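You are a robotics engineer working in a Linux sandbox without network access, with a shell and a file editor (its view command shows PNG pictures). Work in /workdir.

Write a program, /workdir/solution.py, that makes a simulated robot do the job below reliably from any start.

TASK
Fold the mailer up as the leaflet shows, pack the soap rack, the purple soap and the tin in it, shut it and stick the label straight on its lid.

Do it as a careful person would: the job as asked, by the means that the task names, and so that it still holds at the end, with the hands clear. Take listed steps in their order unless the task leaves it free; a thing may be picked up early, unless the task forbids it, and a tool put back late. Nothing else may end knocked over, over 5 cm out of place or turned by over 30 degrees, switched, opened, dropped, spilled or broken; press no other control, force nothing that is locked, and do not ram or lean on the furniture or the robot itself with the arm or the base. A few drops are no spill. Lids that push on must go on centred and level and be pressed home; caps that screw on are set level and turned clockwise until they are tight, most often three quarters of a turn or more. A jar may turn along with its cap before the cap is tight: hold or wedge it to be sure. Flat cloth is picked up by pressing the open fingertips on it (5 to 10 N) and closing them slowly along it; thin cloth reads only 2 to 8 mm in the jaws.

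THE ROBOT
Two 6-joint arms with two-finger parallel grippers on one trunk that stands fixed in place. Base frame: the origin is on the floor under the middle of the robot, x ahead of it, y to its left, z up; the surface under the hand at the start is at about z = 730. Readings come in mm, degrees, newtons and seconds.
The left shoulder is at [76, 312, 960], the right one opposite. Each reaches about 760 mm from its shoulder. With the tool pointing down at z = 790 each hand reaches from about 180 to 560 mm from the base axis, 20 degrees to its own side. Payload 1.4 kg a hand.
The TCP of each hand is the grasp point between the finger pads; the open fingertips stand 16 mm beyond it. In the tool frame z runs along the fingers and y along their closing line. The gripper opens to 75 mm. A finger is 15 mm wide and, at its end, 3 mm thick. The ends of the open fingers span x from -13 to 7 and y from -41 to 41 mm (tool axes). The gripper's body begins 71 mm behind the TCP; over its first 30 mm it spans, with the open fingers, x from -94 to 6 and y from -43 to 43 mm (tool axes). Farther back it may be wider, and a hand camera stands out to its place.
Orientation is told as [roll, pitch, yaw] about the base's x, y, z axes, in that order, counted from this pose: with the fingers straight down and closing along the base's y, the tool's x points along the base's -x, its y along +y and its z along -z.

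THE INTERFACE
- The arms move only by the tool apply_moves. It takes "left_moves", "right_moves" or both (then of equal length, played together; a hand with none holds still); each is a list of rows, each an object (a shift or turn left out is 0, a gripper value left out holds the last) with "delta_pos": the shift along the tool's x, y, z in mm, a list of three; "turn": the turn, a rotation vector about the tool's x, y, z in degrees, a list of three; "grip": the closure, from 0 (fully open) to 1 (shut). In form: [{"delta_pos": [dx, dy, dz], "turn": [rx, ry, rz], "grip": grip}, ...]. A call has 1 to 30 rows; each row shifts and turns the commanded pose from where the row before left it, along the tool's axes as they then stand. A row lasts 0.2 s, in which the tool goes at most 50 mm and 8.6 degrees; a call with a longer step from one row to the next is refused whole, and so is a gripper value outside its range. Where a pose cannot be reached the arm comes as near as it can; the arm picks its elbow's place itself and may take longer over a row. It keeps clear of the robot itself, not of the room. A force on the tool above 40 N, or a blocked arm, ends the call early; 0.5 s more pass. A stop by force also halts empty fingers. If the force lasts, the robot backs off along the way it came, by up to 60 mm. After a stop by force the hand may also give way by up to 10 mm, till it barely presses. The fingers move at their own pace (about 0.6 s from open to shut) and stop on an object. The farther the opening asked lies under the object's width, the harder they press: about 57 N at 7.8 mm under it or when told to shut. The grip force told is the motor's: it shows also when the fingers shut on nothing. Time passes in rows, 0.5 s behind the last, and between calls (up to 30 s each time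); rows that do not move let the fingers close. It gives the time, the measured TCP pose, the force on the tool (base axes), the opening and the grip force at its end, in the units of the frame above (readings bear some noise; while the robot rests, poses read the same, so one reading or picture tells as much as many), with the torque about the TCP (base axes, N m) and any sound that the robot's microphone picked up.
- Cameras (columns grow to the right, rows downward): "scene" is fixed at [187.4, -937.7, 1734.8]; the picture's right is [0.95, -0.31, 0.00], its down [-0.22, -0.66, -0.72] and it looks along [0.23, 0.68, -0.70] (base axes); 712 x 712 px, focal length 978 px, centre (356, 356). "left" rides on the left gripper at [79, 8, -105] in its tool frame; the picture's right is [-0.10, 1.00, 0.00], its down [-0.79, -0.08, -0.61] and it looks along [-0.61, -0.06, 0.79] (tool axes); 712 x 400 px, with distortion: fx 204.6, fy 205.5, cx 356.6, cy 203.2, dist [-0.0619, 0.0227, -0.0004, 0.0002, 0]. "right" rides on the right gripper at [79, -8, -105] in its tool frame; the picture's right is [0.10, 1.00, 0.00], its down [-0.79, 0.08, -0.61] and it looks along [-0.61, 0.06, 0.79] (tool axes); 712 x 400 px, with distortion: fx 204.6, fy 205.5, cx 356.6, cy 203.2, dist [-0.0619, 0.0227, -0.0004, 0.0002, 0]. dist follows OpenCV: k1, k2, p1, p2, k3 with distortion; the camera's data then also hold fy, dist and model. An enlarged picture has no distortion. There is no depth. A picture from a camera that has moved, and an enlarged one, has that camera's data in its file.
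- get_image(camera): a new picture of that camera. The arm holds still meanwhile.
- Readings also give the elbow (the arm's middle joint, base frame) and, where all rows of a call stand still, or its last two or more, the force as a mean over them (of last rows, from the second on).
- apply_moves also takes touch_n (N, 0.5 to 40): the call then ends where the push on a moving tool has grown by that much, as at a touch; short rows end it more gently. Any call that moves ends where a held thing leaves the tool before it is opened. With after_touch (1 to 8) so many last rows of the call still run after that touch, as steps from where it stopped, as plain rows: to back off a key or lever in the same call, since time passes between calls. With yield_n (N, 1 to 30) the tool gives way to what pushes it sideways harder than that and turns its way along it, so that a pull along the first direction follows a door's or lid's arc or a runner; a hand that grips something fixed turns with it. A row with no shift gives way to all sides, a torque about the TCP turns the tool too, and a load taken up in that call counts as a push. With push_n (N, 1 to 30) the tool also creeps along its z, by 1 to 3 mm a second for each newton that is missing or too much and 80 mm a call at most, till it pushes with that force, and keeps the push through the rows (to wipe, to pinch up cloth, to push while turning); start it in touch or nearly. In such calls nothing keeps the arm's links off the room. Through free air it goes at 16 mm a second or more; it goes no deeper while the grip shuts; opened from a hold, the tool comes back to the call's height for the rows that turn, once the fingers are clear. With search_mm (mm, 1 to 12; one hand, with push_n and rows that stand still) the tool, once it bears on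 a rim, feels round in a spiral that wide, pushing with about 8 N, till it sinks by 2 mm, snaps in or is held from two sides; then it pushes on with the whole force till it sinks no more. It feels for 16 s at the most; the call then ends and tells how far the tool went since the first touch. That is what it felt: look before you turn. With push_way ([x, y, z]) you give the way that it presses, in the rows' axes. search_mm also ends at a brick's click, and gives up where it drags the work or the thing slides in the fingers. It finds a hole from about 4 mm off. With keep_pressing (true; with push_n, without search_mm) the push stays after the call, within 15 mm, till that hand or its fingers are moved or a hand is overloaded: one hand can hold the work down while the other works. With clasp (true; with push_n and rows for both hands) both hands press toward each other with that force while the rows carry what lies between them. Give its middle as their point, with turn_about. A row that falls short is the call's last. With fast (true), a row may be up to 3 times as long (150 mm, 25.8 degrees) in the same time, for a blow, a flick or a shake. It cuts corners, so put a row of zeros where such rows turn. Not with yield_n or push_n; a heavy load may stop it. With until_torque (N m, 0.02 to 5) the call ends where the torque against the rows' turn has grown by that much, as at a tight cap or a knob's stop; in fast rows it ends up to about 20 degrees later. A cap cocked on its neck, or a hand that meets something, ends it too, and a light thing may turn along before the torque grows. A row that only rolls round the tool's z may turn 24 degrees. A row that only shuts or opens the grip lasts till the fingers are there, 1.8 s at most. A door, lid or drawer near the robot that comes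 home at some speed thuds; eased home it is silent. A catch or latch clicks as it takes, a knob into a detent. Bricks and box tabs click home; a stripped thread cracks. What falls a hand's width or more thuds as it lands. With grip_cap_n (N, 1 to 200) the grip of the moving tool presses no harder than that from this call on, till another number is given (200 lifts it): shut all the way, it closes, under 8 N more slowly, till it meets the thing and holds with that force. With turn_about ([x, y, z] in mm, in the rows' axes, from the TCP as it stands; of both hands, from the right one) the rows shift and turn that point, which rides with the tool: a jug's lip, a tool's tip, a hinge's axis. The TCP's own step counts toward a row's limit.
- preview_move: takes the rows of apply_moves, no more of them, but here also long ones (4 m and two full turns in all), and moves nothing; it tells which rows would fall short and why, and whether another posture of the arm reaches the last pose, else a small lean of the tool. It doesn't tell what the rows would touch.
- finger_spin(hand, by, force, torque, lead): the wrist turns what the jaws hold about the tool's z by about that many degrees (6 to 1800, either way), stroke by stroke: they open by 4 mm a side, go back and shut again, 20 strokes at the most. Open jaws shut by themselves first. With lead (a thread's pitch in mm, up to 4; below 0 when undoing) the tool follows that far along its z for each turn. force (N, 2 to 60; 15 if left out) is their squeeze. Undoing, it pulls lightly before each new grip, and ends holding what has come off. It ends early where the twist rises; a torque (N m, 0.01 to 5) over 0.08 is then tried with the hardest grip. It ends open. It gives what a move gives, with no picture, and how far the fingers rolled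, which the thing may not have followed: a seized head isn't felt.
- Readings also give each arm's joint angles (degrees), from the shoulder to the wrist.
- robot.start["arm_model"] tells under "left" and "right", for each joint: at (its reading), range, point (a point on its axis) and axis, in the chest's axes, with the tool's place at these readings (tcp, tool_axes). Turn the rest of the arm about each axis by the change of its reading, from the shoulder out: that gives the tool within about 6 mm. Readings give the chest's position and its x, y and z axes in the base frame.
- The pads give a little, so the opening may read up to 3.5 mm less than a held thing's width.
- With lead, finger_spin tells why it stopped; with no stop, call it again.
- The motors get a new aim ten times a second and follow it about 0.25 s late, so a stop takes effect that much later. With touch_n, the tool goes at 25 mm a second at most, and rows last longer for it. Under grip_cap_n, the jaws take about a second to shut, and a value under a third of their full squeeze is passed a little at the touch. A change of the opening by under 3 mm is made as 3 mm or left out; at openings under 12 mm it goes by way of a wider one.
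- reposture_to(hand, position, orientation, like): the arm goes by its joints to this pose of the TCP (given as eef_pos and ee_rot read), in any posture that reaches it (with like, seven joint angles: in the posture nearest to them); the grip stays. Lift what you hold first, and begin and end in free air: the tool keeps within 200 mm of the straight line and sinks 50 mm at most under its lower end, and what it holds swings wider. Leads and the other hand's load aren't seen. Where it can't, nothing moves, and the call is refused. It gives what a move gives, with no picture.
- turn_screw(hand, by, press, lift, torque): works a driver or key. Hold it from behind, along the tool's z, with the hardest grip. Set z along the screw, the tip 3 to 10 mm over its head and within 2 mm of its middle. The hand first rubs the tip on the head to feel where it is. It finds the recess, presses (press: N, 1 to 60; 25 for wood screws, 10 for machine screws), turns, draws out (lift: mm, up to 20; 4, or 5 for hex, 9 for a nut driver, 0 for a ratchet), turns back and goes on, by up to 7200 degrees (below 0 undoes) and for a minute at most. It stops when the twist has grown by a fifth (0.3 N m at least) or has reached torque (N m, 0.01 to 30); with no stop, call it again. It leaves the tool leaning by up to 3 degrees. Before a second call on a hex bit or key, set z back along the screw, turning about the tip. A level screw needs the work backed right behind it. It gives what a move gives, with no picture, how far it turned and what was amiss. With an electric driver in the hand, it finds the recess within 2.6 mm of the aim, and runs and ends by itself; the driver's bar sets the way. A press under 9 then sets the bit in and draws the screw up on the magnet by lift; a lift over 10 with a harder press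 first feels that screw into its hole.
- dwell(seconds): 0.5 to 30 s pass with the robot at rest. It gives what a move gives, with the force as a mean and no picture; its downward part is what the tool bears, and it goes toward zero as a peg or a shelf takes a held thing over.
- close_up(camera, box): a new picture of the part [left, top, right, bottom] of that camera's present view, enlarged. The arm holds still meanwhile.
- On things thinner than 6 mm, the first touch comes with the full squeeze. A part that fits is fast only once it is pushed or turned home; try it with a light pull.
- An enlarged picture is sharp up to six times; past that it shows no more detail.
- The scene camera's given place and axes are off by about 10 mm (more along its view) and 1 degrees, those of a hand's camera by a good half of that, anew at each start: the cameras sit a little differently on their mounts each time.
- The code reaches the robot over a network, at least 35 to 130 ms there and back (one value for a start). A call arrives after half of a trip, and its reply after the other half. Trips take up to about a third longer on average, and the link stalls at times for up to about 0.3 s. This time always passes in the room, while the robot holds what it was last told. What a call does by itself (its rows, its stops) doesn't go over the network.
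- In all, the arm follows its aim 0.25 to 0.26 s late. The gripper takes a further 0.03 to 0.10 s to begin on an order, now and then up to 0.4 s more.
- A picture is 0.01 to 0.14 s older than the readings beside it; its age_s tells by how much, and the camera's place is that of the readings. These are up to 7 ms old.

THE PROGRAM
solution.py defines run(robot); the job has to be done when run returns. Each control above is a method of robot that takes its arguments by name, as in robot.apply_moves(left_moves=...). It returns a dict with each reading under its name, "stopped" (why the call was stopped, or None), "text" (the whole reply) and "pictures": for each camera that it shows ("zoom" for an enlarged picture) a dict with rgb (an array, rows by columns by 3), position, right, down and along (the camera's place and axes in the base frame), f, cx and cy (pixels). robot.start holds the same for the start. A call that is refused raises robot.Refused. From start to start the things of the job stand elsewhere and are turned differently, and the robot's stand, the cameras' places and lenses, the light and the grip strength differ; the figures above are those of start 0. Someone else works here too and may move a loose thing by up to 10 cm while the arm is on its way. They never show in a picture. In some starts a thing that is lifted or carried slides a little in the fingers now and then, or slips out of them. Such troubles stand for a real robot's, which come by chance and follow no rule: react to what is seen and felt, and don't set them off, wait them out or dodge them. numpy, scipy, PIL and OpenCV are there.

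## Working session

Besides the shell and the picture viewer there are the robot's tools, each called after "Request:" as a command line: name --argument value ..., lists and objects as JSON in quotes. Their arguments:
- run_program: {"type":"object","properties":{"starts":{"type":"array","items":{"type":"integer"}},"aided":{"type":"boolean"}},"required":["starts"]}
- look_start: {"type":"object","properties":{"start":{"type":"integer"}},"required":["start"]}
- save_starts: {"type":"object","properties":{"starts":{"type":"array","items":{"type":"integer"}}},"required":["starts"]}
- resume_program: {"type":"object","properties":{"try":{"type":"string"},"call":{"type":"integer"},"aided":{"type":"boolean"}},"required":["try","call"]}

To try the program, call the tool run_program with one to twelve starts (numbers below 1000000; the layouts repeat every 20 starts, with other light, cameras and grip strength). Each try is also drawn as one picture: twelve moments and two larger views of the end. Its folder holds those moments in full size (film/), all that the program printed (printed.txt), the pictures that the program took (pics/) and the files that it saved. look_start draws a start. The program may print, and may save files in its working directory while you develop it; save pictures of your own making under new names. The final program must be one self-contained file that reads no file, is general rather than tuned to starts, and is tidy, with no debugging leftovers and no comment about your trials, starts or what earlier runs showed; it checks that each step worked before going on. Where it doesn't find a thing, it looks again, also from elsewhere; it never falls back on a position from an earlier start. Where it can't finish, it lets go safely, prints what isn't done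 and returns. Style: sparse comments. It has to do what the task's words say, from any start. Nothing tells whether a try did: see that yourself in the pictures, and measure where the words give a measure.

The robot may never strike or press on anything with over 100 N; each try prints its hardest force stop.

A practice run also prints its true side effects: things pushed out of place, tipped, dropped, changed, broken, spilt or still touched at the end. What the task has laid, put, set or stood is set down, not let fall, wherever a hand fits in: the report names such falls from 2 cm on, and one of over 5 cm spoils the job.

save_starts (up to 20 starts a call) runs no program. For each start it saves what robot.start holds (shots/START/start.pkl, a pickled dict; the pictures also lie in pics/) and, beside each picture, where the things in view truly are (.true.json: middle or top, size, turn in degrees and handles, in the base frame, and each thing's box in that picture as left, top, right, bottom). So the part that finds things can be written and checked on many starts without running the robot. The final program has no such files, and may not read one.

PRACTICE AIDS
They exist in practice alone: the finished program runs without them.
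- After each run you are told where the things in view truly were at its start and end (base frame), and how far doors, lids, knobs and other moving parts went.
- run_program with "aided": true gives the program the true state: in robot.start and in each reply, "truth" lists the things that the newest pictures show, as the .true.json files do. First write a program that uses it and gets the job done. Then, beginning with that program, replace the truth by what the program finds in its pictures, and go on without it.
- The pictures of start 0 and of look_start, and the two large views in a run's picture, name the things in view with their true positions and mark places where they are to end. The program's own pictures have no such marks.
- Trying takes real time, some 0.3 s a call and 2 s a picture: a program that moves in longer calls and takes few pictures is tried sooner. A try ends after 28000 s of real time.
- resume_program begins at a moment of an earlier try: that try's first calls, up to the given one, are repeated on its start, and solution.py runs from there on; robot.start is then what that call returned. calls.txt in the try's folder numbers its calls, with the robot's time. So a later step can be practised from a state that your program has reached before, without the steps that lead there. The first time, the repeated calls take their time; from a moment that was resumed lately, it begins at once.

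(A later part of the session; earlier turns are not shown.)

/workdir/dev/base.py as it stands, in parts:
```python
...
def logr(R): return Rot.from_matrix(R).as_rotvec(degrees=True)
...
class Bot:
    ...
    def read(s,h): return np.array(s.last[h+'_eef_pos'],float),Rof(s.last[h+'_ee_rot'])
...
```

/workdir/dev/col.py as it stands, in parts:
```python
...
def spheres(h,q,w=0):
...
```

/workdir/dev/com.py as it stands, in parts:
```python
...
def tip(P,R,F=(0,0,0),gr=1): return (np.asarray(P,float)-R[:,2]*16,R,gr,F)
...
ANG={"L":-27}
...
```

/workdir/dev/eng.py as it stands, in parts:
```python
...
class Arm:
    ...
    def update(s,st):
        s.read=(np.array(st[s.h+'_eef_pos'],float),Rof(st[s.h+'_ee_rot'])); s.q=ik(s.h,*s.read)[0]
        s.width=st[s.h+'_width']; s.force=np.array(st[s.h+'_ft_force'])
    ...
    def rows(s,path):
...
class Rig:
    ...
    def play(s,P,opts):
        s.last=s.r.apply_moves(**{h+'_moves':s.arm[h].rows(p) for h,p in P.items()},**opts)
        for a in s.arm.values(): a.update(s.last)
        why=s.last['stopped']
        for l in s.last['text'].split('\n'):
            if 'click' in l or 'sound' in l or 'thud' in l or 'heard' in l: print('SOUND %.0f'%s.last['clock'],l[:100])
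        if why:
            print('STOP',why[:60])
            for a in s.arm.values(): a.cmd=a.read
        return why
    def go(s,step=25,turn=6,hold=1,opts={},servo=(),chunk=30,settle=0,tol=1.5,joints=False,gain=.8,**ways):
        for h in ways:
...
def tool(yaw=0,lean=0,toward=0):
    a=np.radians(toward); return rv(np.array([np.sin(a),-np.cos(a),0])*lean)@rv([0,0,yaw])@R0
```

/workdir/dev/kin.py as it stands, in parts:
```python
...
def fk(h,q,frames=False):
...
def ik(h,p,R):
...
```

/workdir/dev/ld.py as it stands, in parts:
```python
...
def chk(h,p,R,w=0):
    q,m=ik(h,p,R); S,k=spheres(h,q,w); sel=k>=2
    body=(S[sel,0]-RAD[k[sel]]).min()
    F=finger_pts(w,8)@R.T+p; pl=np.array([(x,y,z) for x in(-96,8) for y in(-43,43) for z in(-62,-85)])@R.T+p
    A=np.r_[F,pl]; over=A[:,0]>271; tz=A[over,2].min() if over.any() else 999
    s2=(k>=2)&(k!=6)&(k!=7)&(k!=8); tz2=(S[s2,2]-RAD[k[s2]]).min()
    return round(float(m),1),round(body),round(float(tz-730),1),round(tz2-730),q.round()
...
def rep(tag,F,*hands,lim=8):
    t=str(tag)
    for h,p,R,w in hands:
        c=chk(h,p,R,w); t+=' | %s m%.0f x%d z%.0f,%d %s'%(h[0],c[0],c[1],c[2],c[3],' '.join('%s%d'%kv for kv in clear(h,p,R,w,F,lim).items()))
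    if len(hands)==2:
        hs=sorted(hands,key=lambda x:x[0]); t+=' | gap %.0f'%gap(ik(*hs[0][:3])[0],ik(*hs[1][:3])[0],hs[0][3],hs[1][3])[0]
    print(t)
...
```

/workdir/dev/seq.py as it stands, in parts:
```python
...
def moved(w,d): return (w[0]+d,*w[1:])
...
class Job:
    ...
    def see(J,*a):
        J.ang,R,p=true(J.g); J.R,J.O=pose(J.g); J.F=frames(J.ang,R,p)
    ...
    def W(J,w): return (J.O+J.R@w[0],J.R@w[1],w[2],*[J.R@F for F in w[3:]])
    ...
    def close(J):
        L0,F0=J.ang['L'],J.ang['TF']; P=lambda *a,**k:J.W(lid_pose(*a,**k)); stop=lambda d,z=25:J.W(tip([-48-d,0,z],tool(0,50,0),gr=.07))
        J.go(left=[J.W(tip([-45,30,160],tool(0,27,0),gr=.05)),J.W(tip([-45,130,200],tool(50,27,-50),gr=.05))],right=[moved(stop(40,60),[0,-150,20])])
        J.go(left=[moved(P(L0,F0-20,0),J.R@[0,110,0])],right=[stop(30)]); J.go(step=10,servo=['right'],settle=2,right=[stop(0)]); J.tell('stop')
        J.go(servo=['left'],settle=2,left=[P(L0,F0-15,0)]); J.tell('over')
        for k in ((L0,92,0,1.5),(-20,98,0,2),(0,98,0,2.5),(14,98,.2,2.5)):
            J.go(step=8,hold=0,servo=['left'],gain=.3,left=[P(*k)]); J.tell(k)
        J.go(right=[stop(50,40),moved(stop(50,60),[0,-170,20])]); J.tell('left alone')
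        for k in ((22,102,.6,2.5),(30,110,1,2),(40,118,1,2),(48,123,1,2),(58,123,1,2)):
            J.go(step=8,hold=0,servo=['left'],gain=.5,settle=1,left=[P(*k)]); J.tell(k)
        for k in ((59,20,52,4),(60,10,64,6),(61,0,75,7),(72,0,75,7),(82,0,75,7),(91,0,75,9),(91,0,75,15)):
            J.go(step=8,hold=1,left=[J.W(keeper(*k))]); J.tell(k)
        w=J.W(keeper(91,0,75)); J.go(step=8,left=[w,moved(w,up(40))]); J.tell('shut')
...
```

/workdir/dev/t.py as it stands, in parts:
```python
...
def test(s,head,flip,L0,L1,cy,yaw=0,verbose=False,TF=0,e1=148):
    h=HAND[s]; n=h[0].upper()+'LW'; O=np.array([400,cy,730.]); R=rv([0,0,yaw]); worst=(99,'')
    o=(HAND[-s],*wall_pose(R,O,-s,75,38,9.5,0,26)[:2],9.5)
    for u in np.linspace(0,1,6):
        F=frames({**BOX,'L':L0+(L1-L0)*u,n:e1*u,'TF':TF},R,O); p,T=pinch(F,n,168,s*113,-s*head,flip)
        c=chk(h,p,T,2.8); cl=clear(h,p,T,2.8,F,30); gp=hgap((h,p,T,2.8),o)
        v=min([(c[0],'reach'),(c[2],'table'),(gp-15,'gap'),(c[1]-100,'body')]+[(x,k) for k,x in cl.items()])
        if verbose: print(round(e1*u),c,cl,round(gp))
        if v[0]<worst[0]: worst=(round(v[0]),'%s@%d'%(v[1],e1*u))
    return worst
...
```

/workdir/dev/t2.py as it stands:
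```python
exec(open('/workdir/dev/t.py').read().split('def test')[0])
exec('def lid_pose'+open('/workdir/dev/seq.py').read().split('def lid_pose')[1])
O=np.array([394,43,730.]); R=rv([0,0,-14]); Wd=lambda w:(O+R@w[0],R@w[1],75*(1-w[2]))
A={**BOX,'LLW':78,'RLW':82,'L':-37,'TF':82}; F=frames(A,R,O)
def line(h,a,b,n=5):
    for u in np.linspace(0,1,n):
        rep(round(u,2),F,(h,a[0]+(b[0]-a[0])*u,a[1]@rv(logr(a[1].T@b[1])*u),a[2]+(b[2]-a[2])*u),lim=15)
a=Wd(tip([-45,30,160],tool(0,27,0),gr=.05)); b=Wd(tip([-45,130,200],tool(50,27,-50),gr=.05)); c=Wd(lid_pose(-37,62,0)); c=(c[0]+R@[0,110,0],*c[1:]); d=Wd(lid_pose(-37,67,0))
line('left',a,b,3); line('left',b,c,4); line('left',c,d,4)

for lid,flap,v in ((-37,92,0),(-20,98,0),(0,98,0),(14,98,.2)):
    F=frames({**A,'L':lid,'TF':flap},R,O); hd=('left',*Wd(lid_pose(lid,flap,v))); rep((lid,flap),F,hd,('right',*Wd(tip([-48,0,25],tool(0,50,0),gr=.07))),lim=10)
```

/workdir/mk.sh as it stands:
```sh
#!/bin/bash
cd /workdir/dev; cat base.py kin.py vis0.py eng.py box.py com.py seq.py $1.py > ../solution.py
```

```bash
cd /workdir && sed -i 's/(0,98,0,2.5),(14,98,.2,2.5))/(0,98,0,2.5),(8,98,.1,2.5))/; s/for k in ((22,102,.6,2.5)/for k in ((20,100,.5,2.5)/' dev/seq.py && ./mk.sh e39
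```

```text
(no output)
```

Request:
resume_program --try "045_start1" --call 311 --aided true

```text
start 1: the program ran to its end; ended at 530 s after 33 calls; force stops 0; side effects: none; picture: runs/048_start1/film.png
truly, at the start (base frame, mm): mailer middle [452.0, -55.0, 731.0], turned -89.0 degrees; soap rack middle [564.0, 272.0, 750.0], turned -83.0 degrees; mailer inside top [456.0, -55.0, 733.0], turned -89.0 degrees; purple soap middle [397.0, 243.0, 750.0], turned -76.0 degrees; tin middle [480.0, 258.0, 750.0], turned -90.0 degrees; label middle [453.0, -390.0, 806.0], turned -90.0 degrees; mailer right front ear middle [375.0, -157.0, 731.0], turned to -0.0 degrees (shut 90.0, open 0.0); mailer front wall middle [372.0, -57.0, 731.0], turned to -0.0 degrees (shut 90.0, open 0.0); mailer right outer wall middle [454.0, -173.0, 731.0], turned to -0.0 degrees (shut 90.0, open 0.0); mailer right wall top middle [455.0, -211.0, 731.0], turned to -0.0 degrees (shut 90.0, open 0.0); mailer left front ear middle [371.0, 43.0, 731.0], turned to -0.0 degrees (shut 90.0, open 0.0); mailer right inner wall middle [456.0, -248.0, 731.0], turned to -0.0 degrees (shut 90.0, open 0.0); mailer right back ear middle [532.0, -154.0, 731.0], turned to 0.0 degrees (shut 90.0, open 0.0); mailer back wall middle [532.0, -54.0, 731.0], turned to -0.0 degrees (shut 90.0, open 0.0); mailer left outer wall middle [449.0, 63.0, 731.0], turned to -0.0 degrees (shut 90.0, open 0.0); mailer left wall top middle [449.0, 100.0, 731.0], turned to 0.0 degrees (shut 90.0, open 0.0)
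truly, at the end (base frame, mm): mailer middle [394.0, 43.0, 731.0], turned -104.0 degrees; soap rack middle [397.0, 41.0, 741.0], turned -14.0 degrees; mailer inside top [398.0, 42.0, 733.0], turned -104.0 degrees; purple soap middle [398.0, 41.0, 757.0], turned -14.0 degrees; tin middle [395.0, 44.0, 774.0], turned -23.0 degrees; label middle [453.0, -390.0, 806.0], turned -90.0 degrees; mailer left front ear middle [388.0, 127.0, 764.0], turned to 89.4 degrees (shut 90.0, open 0.0); mailer left wall top middle [413.0, 121.0, 801.0], turned to 88.4 degrees (shut 90.0, open 0.0); mailer left outer wall middle [414.0, 124.0, 766.0], turned to 89.6 degrees (shut 90.0, open 0.0); mailer left inner wall middle [412.0, 117.0, 767.0], turned to 91.0 degrees (shut 90.0, open 0.0); mailer front wall middle [349.0, 54.0, 766.0], turned to 89.6 degrees (shut 90.0, open 0.0); mailer left back ear middle [438.0, 115.0, 765.0], turned to 89.4 degrees (shut 90.0, open 0.0); mailer left lid wing middle [464.0, 105.0, 849.0], turned to 77.6 degrees (shut 90.0, open 0.0); order board middle [480.0, 258.0, 736.0], turned -80.0 degrees; mailer back wall middle [438.0, 32.0, 766.0], turned to 89.3 degrees (shut 90.0, open 0.0); mailer right front ear middle [349.0, -28.0, 764.0], turned to 89.4 degrees (shut 90.0, open 0.0)
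truly, parts that move: mailer right front ear turns from 90 (shut) to 0 (open) degrees: -0 at the start, -0 to 89.4 on the way, 89.4 at the end; mailer front wall turns from 90 (shut) to 0 (open) degrees: -0 at the start, -0 to 89.6 on the way, 89.6 at the end; mailer right outer wall turns from 90 (shut) to 0 (open) degrees: -0 at the start, -0 to 89.6 on the way, 89.6 at the end; mailer right wall top turns from 90 (shut) to 0 (open) degrees: -0 at the start, -0 to 94.6 on the way, 94.6 at the end; mailer left front ear turns from 90 (shut) to 0 (open) degrees: -0 at the start, -0 to 89.4 on the way, 89.4 at the end; mailer right inner wall turns from 90 (shut) to 0 (open) degrees: -0 at the start, -0 to 84.8 on the way, 84.8 at the end; mailer right back ear turns from 90 (shut) to 0 (open) degrees: 0 at the start, 0 to 0 on the way, 0 at the end; mailer back wall turns from 90 (shut) to 0 (open) degrees: -0 at the start, -0 to 89.3 on the way, 89.3 at the end
{'L': -36.9, 'FW': 89.6, 'LWT': 88.4, 'RWT': 94.6, 'RLW': 81.8, 'LLW': 77.6, 'TF': 81.6, 'BW': 89.3, 'LFE': 89.4, 'LIW': 91.0, 'RIW': 84.8}
stop L-37 TF82 W78,82 err [-140.  -53.   -6.] w 71.6 box [ 0.  0. -0.] [0. 0. 0.] F [-4.  3. -2.]
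over L-37 TF82 W78,82 err [-196.    9.  -67.] w 71.6 box [ 0.  0. -0.] [0. 0. 0.] F [-5.  3.  0.]
(-36.9, 92, 0, 1.5) L-37 TF82 W78,82 err [-188.   33.  -58.] w 71.6 box [ 0.  0. -0.] [0. 0. 0.] F [-0. -0.  3.]
(-20, 98, 0, 2) L-37 TF82 W78,82 err [-178.   53.  -71.] w 71.6 box [ 0.  0. -0.] [0. 0. 0.] F [-4.  1. -2.]
(0, 98, 0, 2.5) L-37 TF82 W78,82 err [-162.   73.  -65.] w 71.6 box [ 0.  0. -0.] [0. 0. 0.] F [-6.  3. -1.]
(8, 98, 0.1, 2.5) L-37 TF82 W78,82 err [-154.   90.  -66.] w 71.6 box [ 0.  0. -0.] [0. 0. 0.] F [-4.  1.  0.]
left alone L-37 TF82 W78,82 err [-153.   91.  -66.] w 71.6 box [ 0.  0. -0.] [0. 0. 0.] F [-3.  1.  1.]
(20, 100, 0.5, 2.5) L-37 TF82 W78,82 err [-138.   97.  -56.] w 64.4 box [ 0.  0. -0.] [0. 0. 0.] F [-6.  2.  1.]
(30, 110, 1, 2) L-37 TF82 W78,82 err [-128.  114.  -52.] w 50.5 box [ 0.  0. -0.] [0. 0. 0.] F [ 4. -4. -1.]
(40, 118, 1, 2) L-37 TF82 W78,82 err [-140.  127.  -67.] w 45.5 box [ 0.  0. -0.] [0. 0. 0.] F [ 3.  0. -1.]
(48, 123, 1, 2) L-37 TF82 W78,82 err [-146.  138.  -82.] w 42.6 box [ 0.  0. -0.] [0. 0. 0.] F [-0.  1.  3.]
(58, 123, 1, 2) L-37 TF82 W78,82 err [-132.  118.  -69.] w 42.6 box [ 0.  0. -0.] [0. 0. 0.] F [2. 1. 1.]
(59, 20, 52, 4) L-37 TF82 W78,82 err [-90. 139. -54.] w 51.6 box [ 0.  0. -0.] [0. 0. 0.] F [-1. -0. -4.]
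(60, 10, 64, 6) L-37 TF82 W78,82 err [-80. 153. -48.] w 63.5 box [ 0.  0. -0.] [0. 0. 0.] F [-4.  3.  1.]
(61, 0, 75, 7) L-37 TF82 W78,82 err [-80. 151. -49.] w 75.1 box [ 0.  0. -0.] [0. 0. 0.] F [-4.  4.  1.]
(72, 0, 75, 7) L-37 TF82 W78,82 err [-72. 160. -47.] w 75.1 box [ 0.  0. -0.] [0. 0. 0.] F [ 0. -1.  2.]
(82, 0, 75, 7) L-37 TF82 W78,82 err [-70. 165. -46.] w 75.1 box [ 0.  0. -0.] [0. 0. 0.] F [-1. -2.  2.]
(91, 0, 75, 9) L-37 TF82 W78,82 err [-64. 180. -46.] w 75.1 box [ 0.  0. -0.] [0. 0. 0.] F [-0. -1.  3.]
(91, 0, 75, 15) L-37 TF82 W78,82 err [-66. 196. -48.] w 75.1 box [ 0.  0. -0.] [0. 0. 0.] F [ 0. -5.  7.]
shut L-37 TF82 W78,82 err [-97. 110. -44.] w 75.1 box [ 0.  0. -0.] [0. 0. 0.] F [ 1.  0. -3.]
```

```bash
cd /workdir && cat > dev/e40.py <<'EOF'
def run(robot):
    J=Job(robot); ANG.update(L=-37,TF=82,BW=89.3); J.see(); stop=lambda d,z=25:J.W(tip([-48-d,0,z],tool(0,50,0),gr=.07))
    def st():
        for a in J.arm.values(): print(a.h,'read',a.read[0].round(),'cmd',a.cmd[0].round(),'goal',a.goal[0].round(),logr(a.read[1].T@a.cmd[1]).round(),a.q.round())
    st()
    J.go(left=[J.W(tip([-45,30,160],tool(0,27,0),gr=.05)),J.W(tip([-45,130,200],tool(50,27,-50),gr=.05))],right=[moved(stop(40,60),[0,-150,20])]); st(); print(J.g.last['text'][:600])
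EOF
./mk.sh e40
```

```text
(no output)
```

Request:
resume_program --try "045_start1" --call 311 --aided true

```text
start 1: the program ran to its end; ended at 495 s after 3 calls; force stops 0; side effects: none; picture: runs/049_start1/film.png
truly, at the start (base frame, mm): mailer middle [452.0, -55.0, 731.0], turned -89.0 degrees; soap rack middle [564.0, 272.0, 750.0], turned -83.0 degrees; mailer inside top [456.0, -55.0, 733.0], turned -89.0 degrees; purple soap middle [397.0, 243.0, 750.0], turned -76.0 degrees; tin middle [480.0, 258.0, 750.0], turned -90.0 degrees; label middle [453.0, -390.0, 806.0], turned -90.0 degrees; mailer right front ear middle [375.0, -157.0, 731.0], turned to -0.0 degrees (shut 90.0, open 0.0); mailer front wall middle [372.0, -57.0, 731.0], turned to -0.0 degrees (shut 90.0, open 0.0); mailer right outer wall middle [454.0, -173.0, 731.0], turned to -0.0 degrees (shut 90.0, open 0.0); mailer right wall top middle [455.0, -211.0, 731.0], turned to -0.0 degrees (shut 90.0, open 0.0); mailer left front ear middle [371.0, 43.0, 731.0], turned to -0.0 degrees (shut 90.0, open 0.0); mailer right inner wall middle [456.0, -248.0, 731.0], turned to -0.0 degrees (shut 90.0, open 0.0); mailer right back ear middle [532.0, -154.0, 731.0], turned to 0.0 degrees (shut 90.0, open 0.0); mailer back wall middle [532.0, -54.0, 731.0], turned to -0.0 degrees (shut 90.0, open 0.0); mailer left outer wall middle [449.0, 63.0, 731.0], turned to -0.0 degrees (shut 90.0, open 0.0); mailer left wall top middle [449.0, 100.0, 731.0], turned to 0.0 degrees (shut 90.0, open 0.0)
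truly, at the end (base frame, mm): mailer middle [394.0, 43.0, 731.0], turned -104.0 degrees; soap rack middle [397.0, 41.0, 741.0], turned -14.0 degrees; mailer inside top [398.0, 42.0, 733.0], turned -104.0 degrees; purple soap middle [398.0, 41.0, 757.0], turned -14.0 degrees; tin middle [395.0, 44.0, 774.0], turned -23.0 degrees; label middle [453.0, -390.0, 806.0], turned -90.0 degrees; mailer right wall top middle [374.0, -35.0, 800.0], turned to 94.6 degrees (shut 90.0, open 0.0); mailer right front ear middle [349.0, -28.0, 764.0], turned to 89.4 degrees (shut 90.0, open 0.0); mailer right outer wall middle [374.0, -38.0, 766.0], turned to 89.6 degrees (shut 90.0, open 0.0); mailer right inner wall middle [375.0, -31.0, 766.0], turned to 84.8 degrees (shut 90.0, open 0.0); mailer right lid wing middle [427.0, -43.0, 849.0], turned to 81.8 degrees (shut 90.0, open 0.0); mailer left lid wing middle [464.0, 105.0, 849.0], turned to 77.6 degrees (shut 90.0, open 0.0); mailer left wall top middle [413.0, 121.0, 801.0], turned to 88.4 degrees (shut 90.0, open 0.0); mailer tuck flap middle [470.0, 24.0, 892.0], turned to 81.6 degrees (shut 90.0, open 0.0); mailer left front ear middle [388.0, 127.0, 764.0], turned to 89.4 degrees (shut 90.0, open 0.0); mailer left inner wall middle [412.0, 117.0, 767.0], turned to 91.0 degrees (shut 90.0, open 0.0)
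truly, parts that move: mailer right front ear turns from 90 (shut) to 0 (open) degrees: -0 at the start, -0 to 89.4 on the way, 89.4 at the end; mailer front wall turns from 90 (shut) to 0 (open) degrees: -0 at the start, -0 to 89.6 on the way, 89.6 at the end; mailer right outer wall turns from 90 (shut) to 0 (open) degrees: -0 at the start, -0 to 89.6 on the way, 89.6 at the end; mailer right wall top turns from 90 (shut) to 0 (open) degrees: -0 at the start, -0 to 94.6 on the way, 94.6 at the end; mailer left front ear turns from 90 (shut) to 0 (open) degrees: -0 at the start, -0 to 89.4 on the way, 89.4 at the end; mailer right inner wall turns from 90 (shut) to 0 (open) degrees: -0 at the start, -0 to 84.8 on the way, 84.8 at the end; mailer right back ear turns from 90 (shut) to 0 (open) degrees: 0 at the start, 0 to 0 on the way, 0 at the end; mailer back wall turns from 90 (shut) to 0 (open) degrees: -0 at the start, -0 to 89.3 on the way, 89.3 at the end
left read [362.  49. 859.] cmd [362.  48. 859.] goal [360.  52. 856.] [-0. -0.  0.] [ 42.  19. 113.  24. 103.  26.]
right read [ 370. -113.  908.] cmd [ 370. -113.  908.] goal [ 369. -115.  908.] [-0.  0.  0.] [ 24.  -6. 139.   4.  88.  68.]
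left read [367. 125. 922.] cmd [384. 184. 950.] goal [379. 187. 944.] [ 10.  12. -34.] [ 25.   7. 112.  39.  88.  31.]
right read [314. -85. 840.] cmd [298. -79. 818.] goal [297. -83. 820.] [  7.  -7. -10.] [ 51.   6. 139.   7. 124.  63.]
clock: 495.2
left_eef_pos: [367.3, 124.9, 921.8]
left_ee_rot: [-13.7, -18.5, 7.4]
left_ft_force: [-0.4, 0.4, -3.7]
left_torque: [0.05, -0.06, -0.03]
left_width: 71.6
left_gripper_force: 0.0
left_joint angles: [25.1, 6.7, 0.0, 112.0, 38.4, 88.1, 30.6]
left_elbow: [106.0, 278.0, 1221.9]
right_eef_pos: [313.7, -85.1, 840.0]
right_ee_rot: [14.5, -40.7, -26.0]
right_ft_force: [-1.3, -5.4, 0.0]
right_torque: [0.1, 0.0, 0.08]
right_width: 69.9
right_gripper_force: 0.0
right_joint angles: [50.7, 5.7, 0.0, 139.4, 7.1, 123.9, 62.7]
right_elbow: [89.0, -263.9, 1223.2]
right hand out of reach, approached
```

View /workdir/runs/048_start1/film.png

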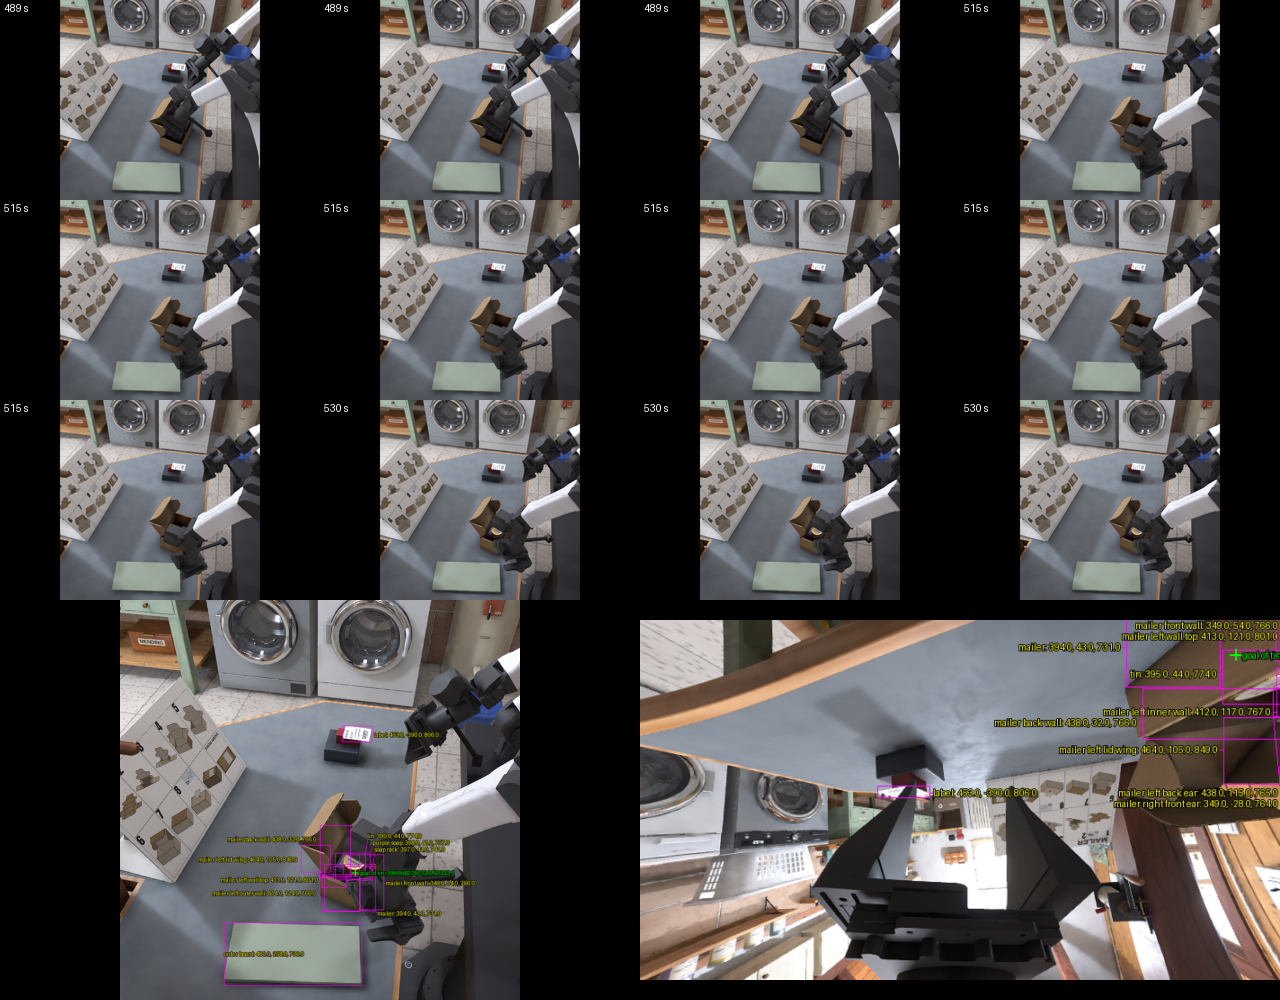

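```bash
cd /workdir
cat > dev/e40.py <<'EOF'
def run(robot):
    J=Job(robot); ANG.update(L=-37,TF=82,BW=89.3); J.see()
    def pv(tag,*ws):
        p0,R0_=J.Rr.cmd; rows=[]
        for w in ws: rows.append({'delta_pos':(R0_.T@(w[0]-p0)).tolist(),'turn':logr(R0_.T@w[1]).tolist()}); p0,R0_=w[:2]
        t=robot.preview_move(right_moves=rows)['text']; print(tag,ws[-1][0].round(),ik('right',*ws[-1][:2])[0].round(),t[:330].replace('\n',' '))
    S=lambda x,y,z,*a:J.W(tip([x,y,z],tool(*a)))
    via=S(-60,-110,110,0,30,20)
    pv('a',via,S(-88,-150,80,0,50,0))
    pv('b',via,S(-78,0,45,0,45,0),S(-78,0,25,0,50,0))
    pv('c',via,S(-60,0,45,0,45,0),S(-48,0,25,0,50,0))
    pv('d',via,S(-60,0,45,0,45,14),S(-48,0,25,0,48,14))
    pv('e',via,S(-60,0,55,-45,45,55),S(-52,0,50,-45,45,55))
    pv('f',via,S(-60,0,55,60,45,55),S(-52,0,50,60,45,55))
EOF
./mk.sh e40
```

```text
(no output)
```

Request:
resume_program --try "045_start1" --call 311 --aided true

```text
start 1: the program ran to its end; ended at 494 s after 8 calls; force stops 0; side effects: none; picture: runs/050_start1/film.png
truly, at the start (base frame, mm): mailer middle [452.0, -55.0, 731.0], turned -89.0 degrees; soap rack middle [564.0, 272.0, 750.0], turned -83.0 degrees; mailer inside top [456.0, -55.0, 733.0], turned -89.0 degrees; purple soap middle [397.0, 243.0, 750.0], turned -76.0 degrees; tin middle [480.0, 258.0, 750.0], turned -90.0 degrees; label middle [453.0, -390.0, 806.0], turned -90.0 degrees; mailer right front ear middle [375.0, -157.0, 731.0], turned to -0.0 degrees (shut 90.0, open 0.0); mailer front wall middle [372.0, -57.0, 731.0], turned to -0.0 degrees (shut 90.0, open 0.0); mailer right outer wall middle [454.0, -173.0, 731.0], turned to -0.0 degrees (shut 90.0, open 0.0); mailer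 right wall top middle [455.0, -211.0, 731.0], turned to -0.0 degrees (shut 90.0, open 0.0); mailer left front ear middle [371.0, 43.0, 731.0], turned to -0.0 degrees (shut 90.0, open 0.0); mailer right inner wall middle [456.0, -248.0, 731.0], turned to -0.0 degrees (shut 90.0, open 0.0); mailer right back ear middle [532.0, -154.0, 731.0], turned to 0.0 degrees (shut 90.0, open 0.0); mailer back wall middle [532.0, -54.0, 731.0], turned to -0.0 degrees (shut 90.0, open 0.0); mailer left outer wall middle [449.0, 63.0, 731.0], turned to -0.0 degrees (shut 90.0, open 0.0); mailer left wall top middle [449.0, 100.0, 731.0], turned to 0.0 degrees (shut 90.0, open 0.0)
truly, at the end (base frame, mm): mailer middle [394.0, 43.0, 731.0], turned -104.0 degrees; soap rack middle [397.0, 41.0, 741.0], turned -14.0 degrees; mailer inside top [398.0, 42.0, 733.0], turned -104.0 degrees; purple soap middle [398.0, 41.0, 757.0], turned -14.0 degrees; tin middle [395.0, 44.0, 774.0], turned -23.0 degrees; label middle [453.0, -390.0, 806.0], turned -90.0 degrees; mailer front wall middle [349.0, 54.0, 766.0], turned to 89.6 degrees (shut 90.0, open 0.0); mailer left wall top middle [413.0, 121.0, 801.0], turned to 88.4 degrees (shut 90.0, open 0.0); mailer right wall top middle [374.0, -35.0, 800.0], turned to 94.6 degrees (shut 90.0, open 0.0); mailer right lid wing middle [427.0, -43.0, 849.0], turned to 81.8 degrees (shut 90.0, open 0.0); mailer lid middle [465.0, 25.0, 835.0], turned to -36.9 degrees (shut 90.0, open 0.0); mailer left lid wing middle [464.0, 105.0, 849.0], turned to 77.6 degrees (shut 90.0, open 0.0); mailer tuck flap middle [470.0, 24.0, 892.0], turned to 81.6 degrees (shut 90.0, open 0.0); mailer back wall middle [438.0, 32.0, 766.0], turned to 89.3 degrees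 (shut 90.0, open 0.0); mailer left front ear middle [388.0, 127.0, 764.0], turned to 89.4 degrees (shut 90.0, open 0.0); mailer left inner wall middle [412.0, 117.0, 767.0], turned to 91.0 degrees (shut 90.0, open 0.0)
truly, parts that move: mailer right front ear turns from 90 (shut) to 0 (open) degrees: -0 at the start, -0 to -0 on the way, -0 at the end; mailer front wall turns from 90 (shut) to 0 (open) degrees: -0 at the start, -0 to 89.6 on the way, 89.6 at the end; mailer right outer wall turns from 90 (shut) to 0 (open) degrees: -0 at the start, -0 to -0 on the way, -0 at the end; mailer right wall top turns from 90 (shut) to 0 (open) degrees: -0 at the start, -0 to 94.6 on the way, 94.6 at the end; mailer left front ear turns from 90 (shut) to 0 (open) degrees: -0 at the start, -0 to 89.4 on the way, 89.4 at the end; mailer right inner wall turns from 90 (shut) to 0 (open) degrees: -0 at the start, -0 to 84.8 on the way, 84.8 at the end; mailer right back ear turns from 90 (shut) to 0 (open) degrees: 0 at the start, 0 to 0 on the way, 0 at the end; mailer back wall turns from 90 (shut) to 0 (open) degrees: -0 at the start, -0 to 89.3 on the way, 89.3 at the end
a [260. -78. 820.] [ 67.  13. 137.  19. 139.  76.] right hand would fall short: row 2 (row 2: the arm would meet the robot's body; short by 29.0 mm and 11.0 degrees; no clear posture reaches the last pose from here; it does with the tool turned by [7.0, 29.0, 0.0] degrees about the base axes)
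b [306.  65. 765.] [ 69.  47.  97.  28. 139.  79.] right hand would fall short: row 2, 3 (row 2: the arm would meet the other arm; short by 111.0 mm and 16.0 degrees; no clear posture reaches the last pose from here; it does with the tool turned by [-9.0, 2.0, -11.0] degrees about the base axes)
c [336.  58. 765.] [ 65.  47.  97.  23. 139.  73.] right hand would fall short: row 2, 3 (row 2: the arm would meet the other arm; short by 111.0 mm and 16.0 degrees; no clear posture reaches the last pose from here)
d [336.  55. 766.] [ 62.  39. 113.   0. 131.  66.] right hand would fall short: row 2, 3 (row 2: the arm would meet the other arm; short by 99.0 mm and 12.0 degrees; no clear posture reaches the last pose from here; it does with the tool turned by [19.0, -7.0, 22.0] degrees about the base axes)
e [335.  48. 791.] [ 48.  31. 138. -34.  95. 105.] every row is in reach
f [335.  48. 791.] [ 55.  30. 125. -19. 100.   5.] right hand would fall short: row 2, 3 (row 2: the arm would meet the other arm; short by 75.0 mm and 38.0 degrees; no clear posture reaches the last pose from here; it does with the tool turned by [12.0, -2.0, 8.0] degrees about the base axes)
```

```bash
cd /workdir && cat dev/col.py && cat > dev/e40.py <<'EOF'
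import re
def run(robot):
    g=Rig(robot); A=g.arm['right']; g.go(joints=True,left=[(np.array([330,480,950.]),tool(),0)]); rng=np.random.default_rng(0); out=[]
    while len(out)<70:
        T=tool(rng.uniform(-100,100),rng.uniform(15,65),rng.uniform(-10,90)); p=np.array([400,rng.uniform(-200,80),rng.uniform(740,900)]); q=p-[200,0,0]
        if min(ik('right',p+(q-p)*u,T)[1] for u in np.linspace(0,1,6))<3: continue
        p0,R0_=A.cmd; q0,q1=A.q,ik('right',p,T)[0]; rows=[]
        for w in [fk('right',q0+(q1-q0)*u) for u in (.33,.67,1)]+[(q,T)]:
            rows.append({'delta_pos':(R0_.T@(w[0]-p0)).tolist(),'turn':logr(R0_.T@w[1]).tolist()}); p0,R0_=w
        out.append((q,T,robot.preview_move(right_moves=rows)['text']))
    pickle.dump(out,open('body.pkl','wb'))
EOF
./mk.sh e40
```

```text
FSEC0=[(15.5,-4,2.2),(5,-14.5,4.5),(-12,-31,8),(-22,-41,12),(-31,-50,15.5),(-44,-70,21.5),(-51,-95,25),(-66,-95,27)]
def finger_pts(w,step=4.):
    out=[]; S=np.array(FSEC0,float)[::-1]
    for z in np.r_[np.arange(15.5,-66,-step)]:
        x0=np.interp(z,S[:,0],S[:,1]); t=np.interp(z,S[:,0],S[:,2])
        for x in np.linspace(x0,7.5,max(2,int((7.5-x0)/step)+1)):
            for y in (0,t): out+=[(x,w/2+y,z),(x,-w/2-y,z)]
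        for y in np.arange(step,t,step):
            for x in (x0,7.5): out+=[(x,w/2+y,z),(x,-w/2-y,z)]
    return np.array(out)
def spheres(h,q,w=0):
    p,R,F=fk(h,q,True); o=[f[0] for f in F]; s=SIDE[h]; S=[]
    T=lambda *v:p+R@np.array(v,float)
    for t in np.linspace(0,1,8): S.append((o[1]+(o[2]-o[1])*t,0))
    f=(o[3]-o[2])/FORE; n=np.cross(f,F[2][1]); e1=rv(F[2][1]*KINK)@f; e2=np.cross(e1,F[2][1])
    for t in np.linspace(40,245,7): S.append((o[3]-e1*(245-t),1))
    S+=[(o[3]+F[3][1]*k*15,2) for k in (-1,1)]
    n=F[4][1]*s
    S+=[(o[4]+n*k,3) for k in (50,75)]+[((o[4]+o[3])/2+n*45,4)]
    S+=[(T(-44,0,z),5) for z in (-100,-125,-150,-175)]
    S+=[(T(x,y,-74),6) for x in (-82,-44,-5) for y in (-30,0,30)]
    S+=[(T(x,y*(w/2+12),-56),6) for x in (-82,-55,-30,-5) for y in (-1,1)]
    S+=[(T(x,y*(w/2+6),z),7) for x,z in((-40,-35),(-20,-35),(0,-35),(-22,-18),(0,-18)) for y in (-1,1)]
    S+=[(T(x,y*w/2,z),8) for x,z in((-10,-3),(2,-3),(1,10)) for y in (-1,1)]
    S+=[(T(87,8*s,-122),9)]+[(T(x,4*s,-123),10) for x in (5,25,45,65)]
    return np.array([x[0] for x in S]),np.array([x[1] for x in S])
RAD=np.array([35,33,33,33,25,30,14,10,6,15,6.])
def gap(ql,qr,wl=0,wr=0,rad=None):
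    rad=RAD if rad is None else rad
    A,a=spheres('left',ql,wl); B,b=spheres('right',qr,wr)
    D=np.linalg.norm(A[:,None]-B[None],axis=2)-rad[a][:,None]-rad[b][None]; i,j=np.unravel_index(D.argmin(),D.shape)
    return D[i,j],a[i],b[j]
```

Request:
run_program --starts '[1]' --aided true

```text
start 1: the program ran to its end; ended at 5 s after 71 calls; force stops 0; side effects: none; picture: runs/051_start1/film.png
truly, at the start (base frame, mm): mailer middle [452.0, -55.0, 731.0], turned -89.0 degrees; soap rack middle [564.0, 272.0, 750.0], turned -83.0 degrees; mailer inside top [456.0, -55.0, 733.0], turned -89.0 degrees; purple soap middle [397.0, 243.0, 750.0], turned -76.0 degrees; tin middle [480.0, 258.0, 750.0], turned -90.0 degrees; label middle [453.0, -390.0, 806.0], turned -90.0 degrees; mailer right front ear middle [375.0, -157.0, 731.0], turned to -0.0 degrees (shut 90.0, open 0.0); mailer front wall middle [372.0, -57.0, 731.0], turned to -0.0 degrees (shut 90.0, open 0.0); mailer right outer wall middle [454.0, -173.0, 731.0], turned to -0.0 degrees (shut 90.0, open 0.0); mailer right wall top middle [455.0, -211.0, 731.0], turned to -0.0 degrees (shut 90.0, open 0.0); mailer left front ear middle [371.0, 43.0, 731.0], turned to -0.0 degrees (shut 90.0, open 0.0); mailer right inner wall middle [456.0, -248.0, 731.0], turned to -0.0 degrees (shut 90.0, open 0.0); mailer right back ear middle [532.0, -154.0, 731.0], turned to 0.0 degrees (shut 90.0, open 0.0); mailer back wall middle [532.0, -54.0, 731.0], turned to -0.0 degrees (shut 90.0, open 0.0); mailer left outer wall middle [449.0, 63.0, 731.0], turned to -0.0 degrees (shut 90.0, open 0.0); mailer left wall top middle [449.0, 100.0, 731.0], turned to 0.0 degrees (shut 90.0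, open 0.0)
truly, at the end (base frame, mm): mailer middle [452.0, -55.0, 731.0], turned -89.0 degrees; soap rack middle [564.0, 272.0, 750.0], turned -83.0 degrees; mailer inside top [456.0, -55.0, 733.0], turned -89.0 degrees; purple soap middle [397.0, 243.0, 750.0], turned -76.0 degrees; tin middle [480.0, 258.0, 750.0], turned -90.0 degrees; label middle [453.0, -390.0, 806.0], turned -90.0 degrees; mailer right front ear middle [375.0, -157.0, 731.0], turned to -0.0 degrees (shut 90.0, open 0.0); mailer front wall middle [372.0, -57.0, 731.0], turned to -0.0 degrees (shut 90.0, open 0.0); mailer right outer wall middle [454.0, -173.0, 731.0], turned to -0.0 degrees (shut 90.0, open 0.0); mailer right wall top middle [455.0, -211.0, 731.0], turned to -0.0 degrees (shut 90.0, open 0.0); mailer left front ear middle [371.0, 43.0, 731.0], turned to -0.0 degrees (shut 90.0, open 0.0); mailer right inner wall middle [456.0, -248.0, 731.0], turned to -0.0 degrees (shut 90.0, open 0.0); mailer right back ear middle [532.0, -154.0, 731.0], turned to 0.0 degrees (shut 90.0, open 0.0); mailer back wall middle [532.0, -54.0, 731.0], turned to -0.0 degrees (shut 90.0, open 0.0); mailer left outer wall middle [449.0, 63.0, 731.0], turned to -0.0 degrees (shut 90.0, open 0.0); mailer left wall top middle [449.0, 100.0, 731.0], turned to 0.0 degrees (shut 90.0, open 0.0)
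truly, parts that move: mailer right front ear turns from 90 (shut) to 0 (open) degrees: -0 at the start, -0 to -0 on the way, -0 at the end; mailer front wall turns from 90 (shut) to 0 (open) degrees: -0 at the start, -0 to -0 on the way, -0 at the end; mailer right outer wall turns from 90 (shut) to 0 (open) degrees: -0 at the start, -0 to -0 on the way, -0 at the end; mailer right wall top turns from 90 (shut) to 0 (open) degrees: -0 at the start, -0 to -0 on the way, -0 at the end; mailer left front ear turns from 90 (shut) to 0 (open) degrees: -0 at the start, -0 to -0 on the way, -0 at the end; mailer right inner wall turns from 90 (shut) to 0 (open) degrees: -0 at the start, -0 to -0 on the way, -0 at the end; mailer right back ear turns from 90 (shut) to 0 (open) degrees: 0 at the start, 0 to 0 on the way, 0 at the end; mailer back wall turns from 90 (shut) to 0 (open) degrees: -0 at the start, -0 to -0 on the way, -0 at the end
```

```bash
cd /workdir && cat > dev/t4.py <<'EOF'
exec(open('/workdir/dev/ld.py').read()); import re
D=pickle.load(open('runs/051_start1/body.pkl','rb')); rows=[]; ok=[]
for q,T,t in D:
    m=re.search(r'row (\d): ([^;]*); short by ([\d.]+) mm',t)
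    if m and m[1]!='4': print('early',t[:120]); continue
    p=q+[float(m[3]) if m else 0,0,0]; S,k=spheres('right',ik('right',p,T)[0]); S,k=S[k>=2],k[k>=2]; x=S[:,0]-RAD[k]; i=x.argmin()
    (rows if m else ok).append((int(S[i,2]),int(S[i,1]),int(x[i]),int(k[i]))+((m[2][-12:],) if m and 'body' not in m[2] else ()))
print('blocked (z,y,x,part)',sorted(rows)); print('ok',sorted(ok))
EOF
python3 dev/t4.py
```

```text
blocked (z,y,x,part) [(773, -70, 134, 9), (820, -148, 165, 9), (834, -64, 162, 9), (836, -140, 166, 9), (836, 19, 163, 9), (841, -198, 166, 9), (860, -253, 163, 9), (862, -15, 162, 9), (864, -306, 163, 9), (868, -174, 153, 9), (877, 8, 145, 9), (881, -255, 102, 9), (881, -162, 97, 9), (881, 31, 56, 9), (886, -61, 99, 9), (897, -136, 127, 9), (899, -83, 105, 9), (902, -96, 98, 9), (906, -77, 80, 9), (912, 25, 107, 9), (916, 26, 135, 2), (919, -293, 116, 9), (919, -269, 105, 9), (932, 18, 136, 2), (936, -275, 118, 9), (942, -142, 96, 9), (942, 34, 110, 9), (944, -237, 99, 9), (951, -299, 151, 9), (957, -264, 120, 9), (972, -52, 159, 2), (972, -47, 156, 9), (977, -57, 131, 2), (978, -161, 139, 2), (997, -29, 140, 2), (1005, -32, 146, 2), (1018, -206, 143, 2), (1019, -58, 143, 2), (1026, 49, 94, 2), (1027, -71, 127, 2), (1029, -191, 154, 2), (1049, -41, 139, 2), (1056, -1, 57, 2), (1066, -195, 128, 2), (1072, -19, 104, 2), (1082, 15, 108, 2), (1111, 7, 142, 2), (1115, -98, 137, 2)]
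ok [(876, -303, 123, 9), (895, 3, 44, 9), (908, -11, 98, 9), (917, -105, 97, 9), (920, -214, 80, 9), (922, -85, 59, 9), (934, -163, 84, 9), (934, 61, 52, 9), (935, -20, 101, 9), (936, 16, 91, 9), (970, -82, 99, 9), (985, -137, 88, 9), (1039, 129, 10, 2), (1052, -83, 75, 2), (1052, -77, 137, 2), (1058, -9, 20, 2), (1074, -278, 63, 2), (1082, -252, 143, 2), (1088, -161, 77, 2), (1089, -169, 116, 2), (1106, -208, 94, 2), (1108, -137, 92, 2)]
```

```bash
cd /workdir
python3 - <<'EOF'
s=open('dev/eng.py').read()
s=s.replace("        why=s.last['stopped']\n","        why=s.last['stopped'] or ('out of reach' in s.last['text'] and s.last['text'].split('\\n')[-1]) or None\n")
s=s.replace("            for a in s.arm.values(): a.cmd=a.read\n","            for a in s.arm.values(): a.cmd=a.read\n            if 'reach' in why: raise SystemExit(why)\n")
open('dev/eng.py','w').write(s)
s=open('dev/seq.py').read()
s=s.replace("stop=lambda d,z=25:J.W(tip([-48-d,0,z],tool(0,50,0),gr=.07))","stop=lambda d,z=25,y=0,lean=48:J.W(tip([-49-d,y,z],tool(0,lean,0),gr=.07))")
s=s.replace("right=[moved(stop(40,60),[0,-150,20])])","right=[stop(25,90,-130,25)])")
s=s.replace("right=[stop(30)]); J.go(step=10,servo=['right'],settle=2,right=[stop(0)])","right=[stop(28,50,-60,32),stop(22,35,0,36)]); J.go(step=10,servo=['right'],settle=2,right=[stop(0)])")
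s=s.replace("J.go(right=[stop(50,40),moved(stop(50,60),[0,-170,20])])","J.go(right=[stop(8,25,-20,44),stop(15,30,-130,40),stop(15,90,-200,30)])")
open('dev/seq.py','w').write(s)
s=open('dev/t2.py').read().split("a=Wd(tip")[0]
s+='''stop=lambda d,z=25,y=0,lean=48:Wd(tip([-49-d,y,z],tool(0,lean,0),gr=.07))
W=[stop(25,90,-130,25),stop(28,50,-60,32),stop(22,35,0,36),stop(0),stop(8,25,-20,44),stop(15,30,-130,40),stop(15,90,-200,30)]
for a,b in zip(W,W[1:]): line('right',a,b,3)
'''
open('dev/t2.py','w').write(s)
EOF
./mk.sh e39; python3 dev/t2.py
```

```text
0.0 | r m53 x141 z87,163 
0.5 | r m51 x143 z67,135 
1.0 | r m47 x145 z46,106 
0.0 | r m47 x145 z46,106 
0.5 | r m46 x153 z39,93 
1.0 | r m44 x161 z31,81 
0.0 | r m44 x161 z31,81 
0.5 | r m45 x167 z25,59 FW9
1.0 | r m41 x174 z20,38 FW0
0.0 | r m41 x174 z20,38 FW0
0.5 | r m43 x168 z20,43 FW4
1.0 | r m45 x163 z20,49 FW7
0.0 | r m45 x163 z20,49 FW7
0.5 | r m48 x148 z23,57 FW9
1.0 | r m42 x133 z26,65 FW13 RFE14 ROW12
0.0 | r m42 x133 z26,65 FW13 RFE14 ROW12
0.5 | r m37 x129 z56,108 
1.0 | r m35 x127 z87,151 
```

```bash
cd /workdir && cat >> dev/t4.py <<'EOF'
B=[];K=[]
for q,T,t in D:
    m=re.search(r'row (\d): ([^;]*); short by ([\d.]+) mm',t); p=q+[float(m[3]) if m else 0,0,0]; S,k=spheres('right',ik('right',p,T)[0]); (B if m else K).append((S[k>=2],k[k>=2]))
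def dist(S,k,x):
    a,b=S[:,0]-x[0],S[:,2]-x[1]; d=np.hypot(np.maximum(a,0),np.maximum(b,0))+np.minimum(np.maximum(a,b),0)-RAD[k]; return d.min(),k[d.argmin()]
r=least_squares(lambda x:[dist(*s,x)[0] for s in B],[163,860],loss='cauchy',f_scale=3); print(r.x)
print([(round(dist(*s,r.x)[0]),int(dist(*s,r.x)[1])) for s in B]); print([round(dist(*s,r.x)[0]) for s in K])
EOF
python3 dev/t4.py | tail -3
```

```text
[164.5 888.3]
[(37, 6), (24, 7), (-17, 9), (8, 10), (-11, 9), (-1, 9), (-2, 9), (2, 9), (1, 9), (0, 9), (23, 7), (-19, 9), (33, 9), (46, 7), (-6, 9), (-4, 9), (2, 9), (-1, 9), (-1, 9), (22, 7), (-4, 2), (12, 6), (6, 6), (16, 6), (7, 6), (-1, 9), (-22, 9), (-2, 9), (-2, 9), (16, 9), (-3, 9), (-1, 9), (-30, 9), (-14, 9), (1, 9), (4, 9), (1, 5), (8, 9), (16, 6), (16, 9), (-1, 9), (13, 6), (-22, 9), (-6, 9), (2, 6), (7, 6), (17, 9), (-21, 9)]
[16, 9, 15, 5, -27, -4, 5, -17, 19, 18, 14, 29, 14, 13, 22, 23, -7, 6, -26, 25, 15, -5]
```

```bash
cd /workdir && python3 - <<'EOF'
s=open('dev/ld.py').read()
s=s.replace("    body=(S[sel,0]-RAD[k[sel]]).min()","    a,b=S[sel,0]-165,S[sel,2]-885; body=(np.hypot(np.maximum(a,0),np.maximum(b,0))+np.minimum(np.maximum(a,b),0)-RAD[k[sel]]).min()")
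s=s.replace("' | %s m%.0f x%d","' | %s m%.0f b%d")
open('dev/ld.py','w').write(s)
EOF
sed -i 's/c\[1\]-100/c[1]/' dev/t.py; python3 dev/t2.py
```

```text
0.0 | r m53 b8 z87,163 
0.5 | r m51 b-20 z67,135 
1.0 | r m47 b-20 z46,106 
0.0 | r m47 b-20 z46,106 
0.5 | r m46 b-12 z39,93 
1.0 | r m44 b-4 z31,81 
0.0 | r m44 b-4 z31,81 
0.5 | r m45 b2 z25,59 FW9
1.0 | r m41 b9 z20,38 FW0
0.0 | r m41 b9 z20,38 FW0
0.5 | r m43 b3 z20,43 FW4
1.0 | r m45 b-2 z20,49 FW7
0.0 | r m45 b-2 z20,49 FW7
0.5 | r m48 b-17 z23,57 FW9
1.0 | r m42 b-32 z26,65 FW13 RFE14 ROW12
0.0 | r m42 b-32 z26,65 FW13 RFE14 ROW12
0.5 | r m37 b-36 z56,108 
1.0 | r m35 b-4 z87,151 
```

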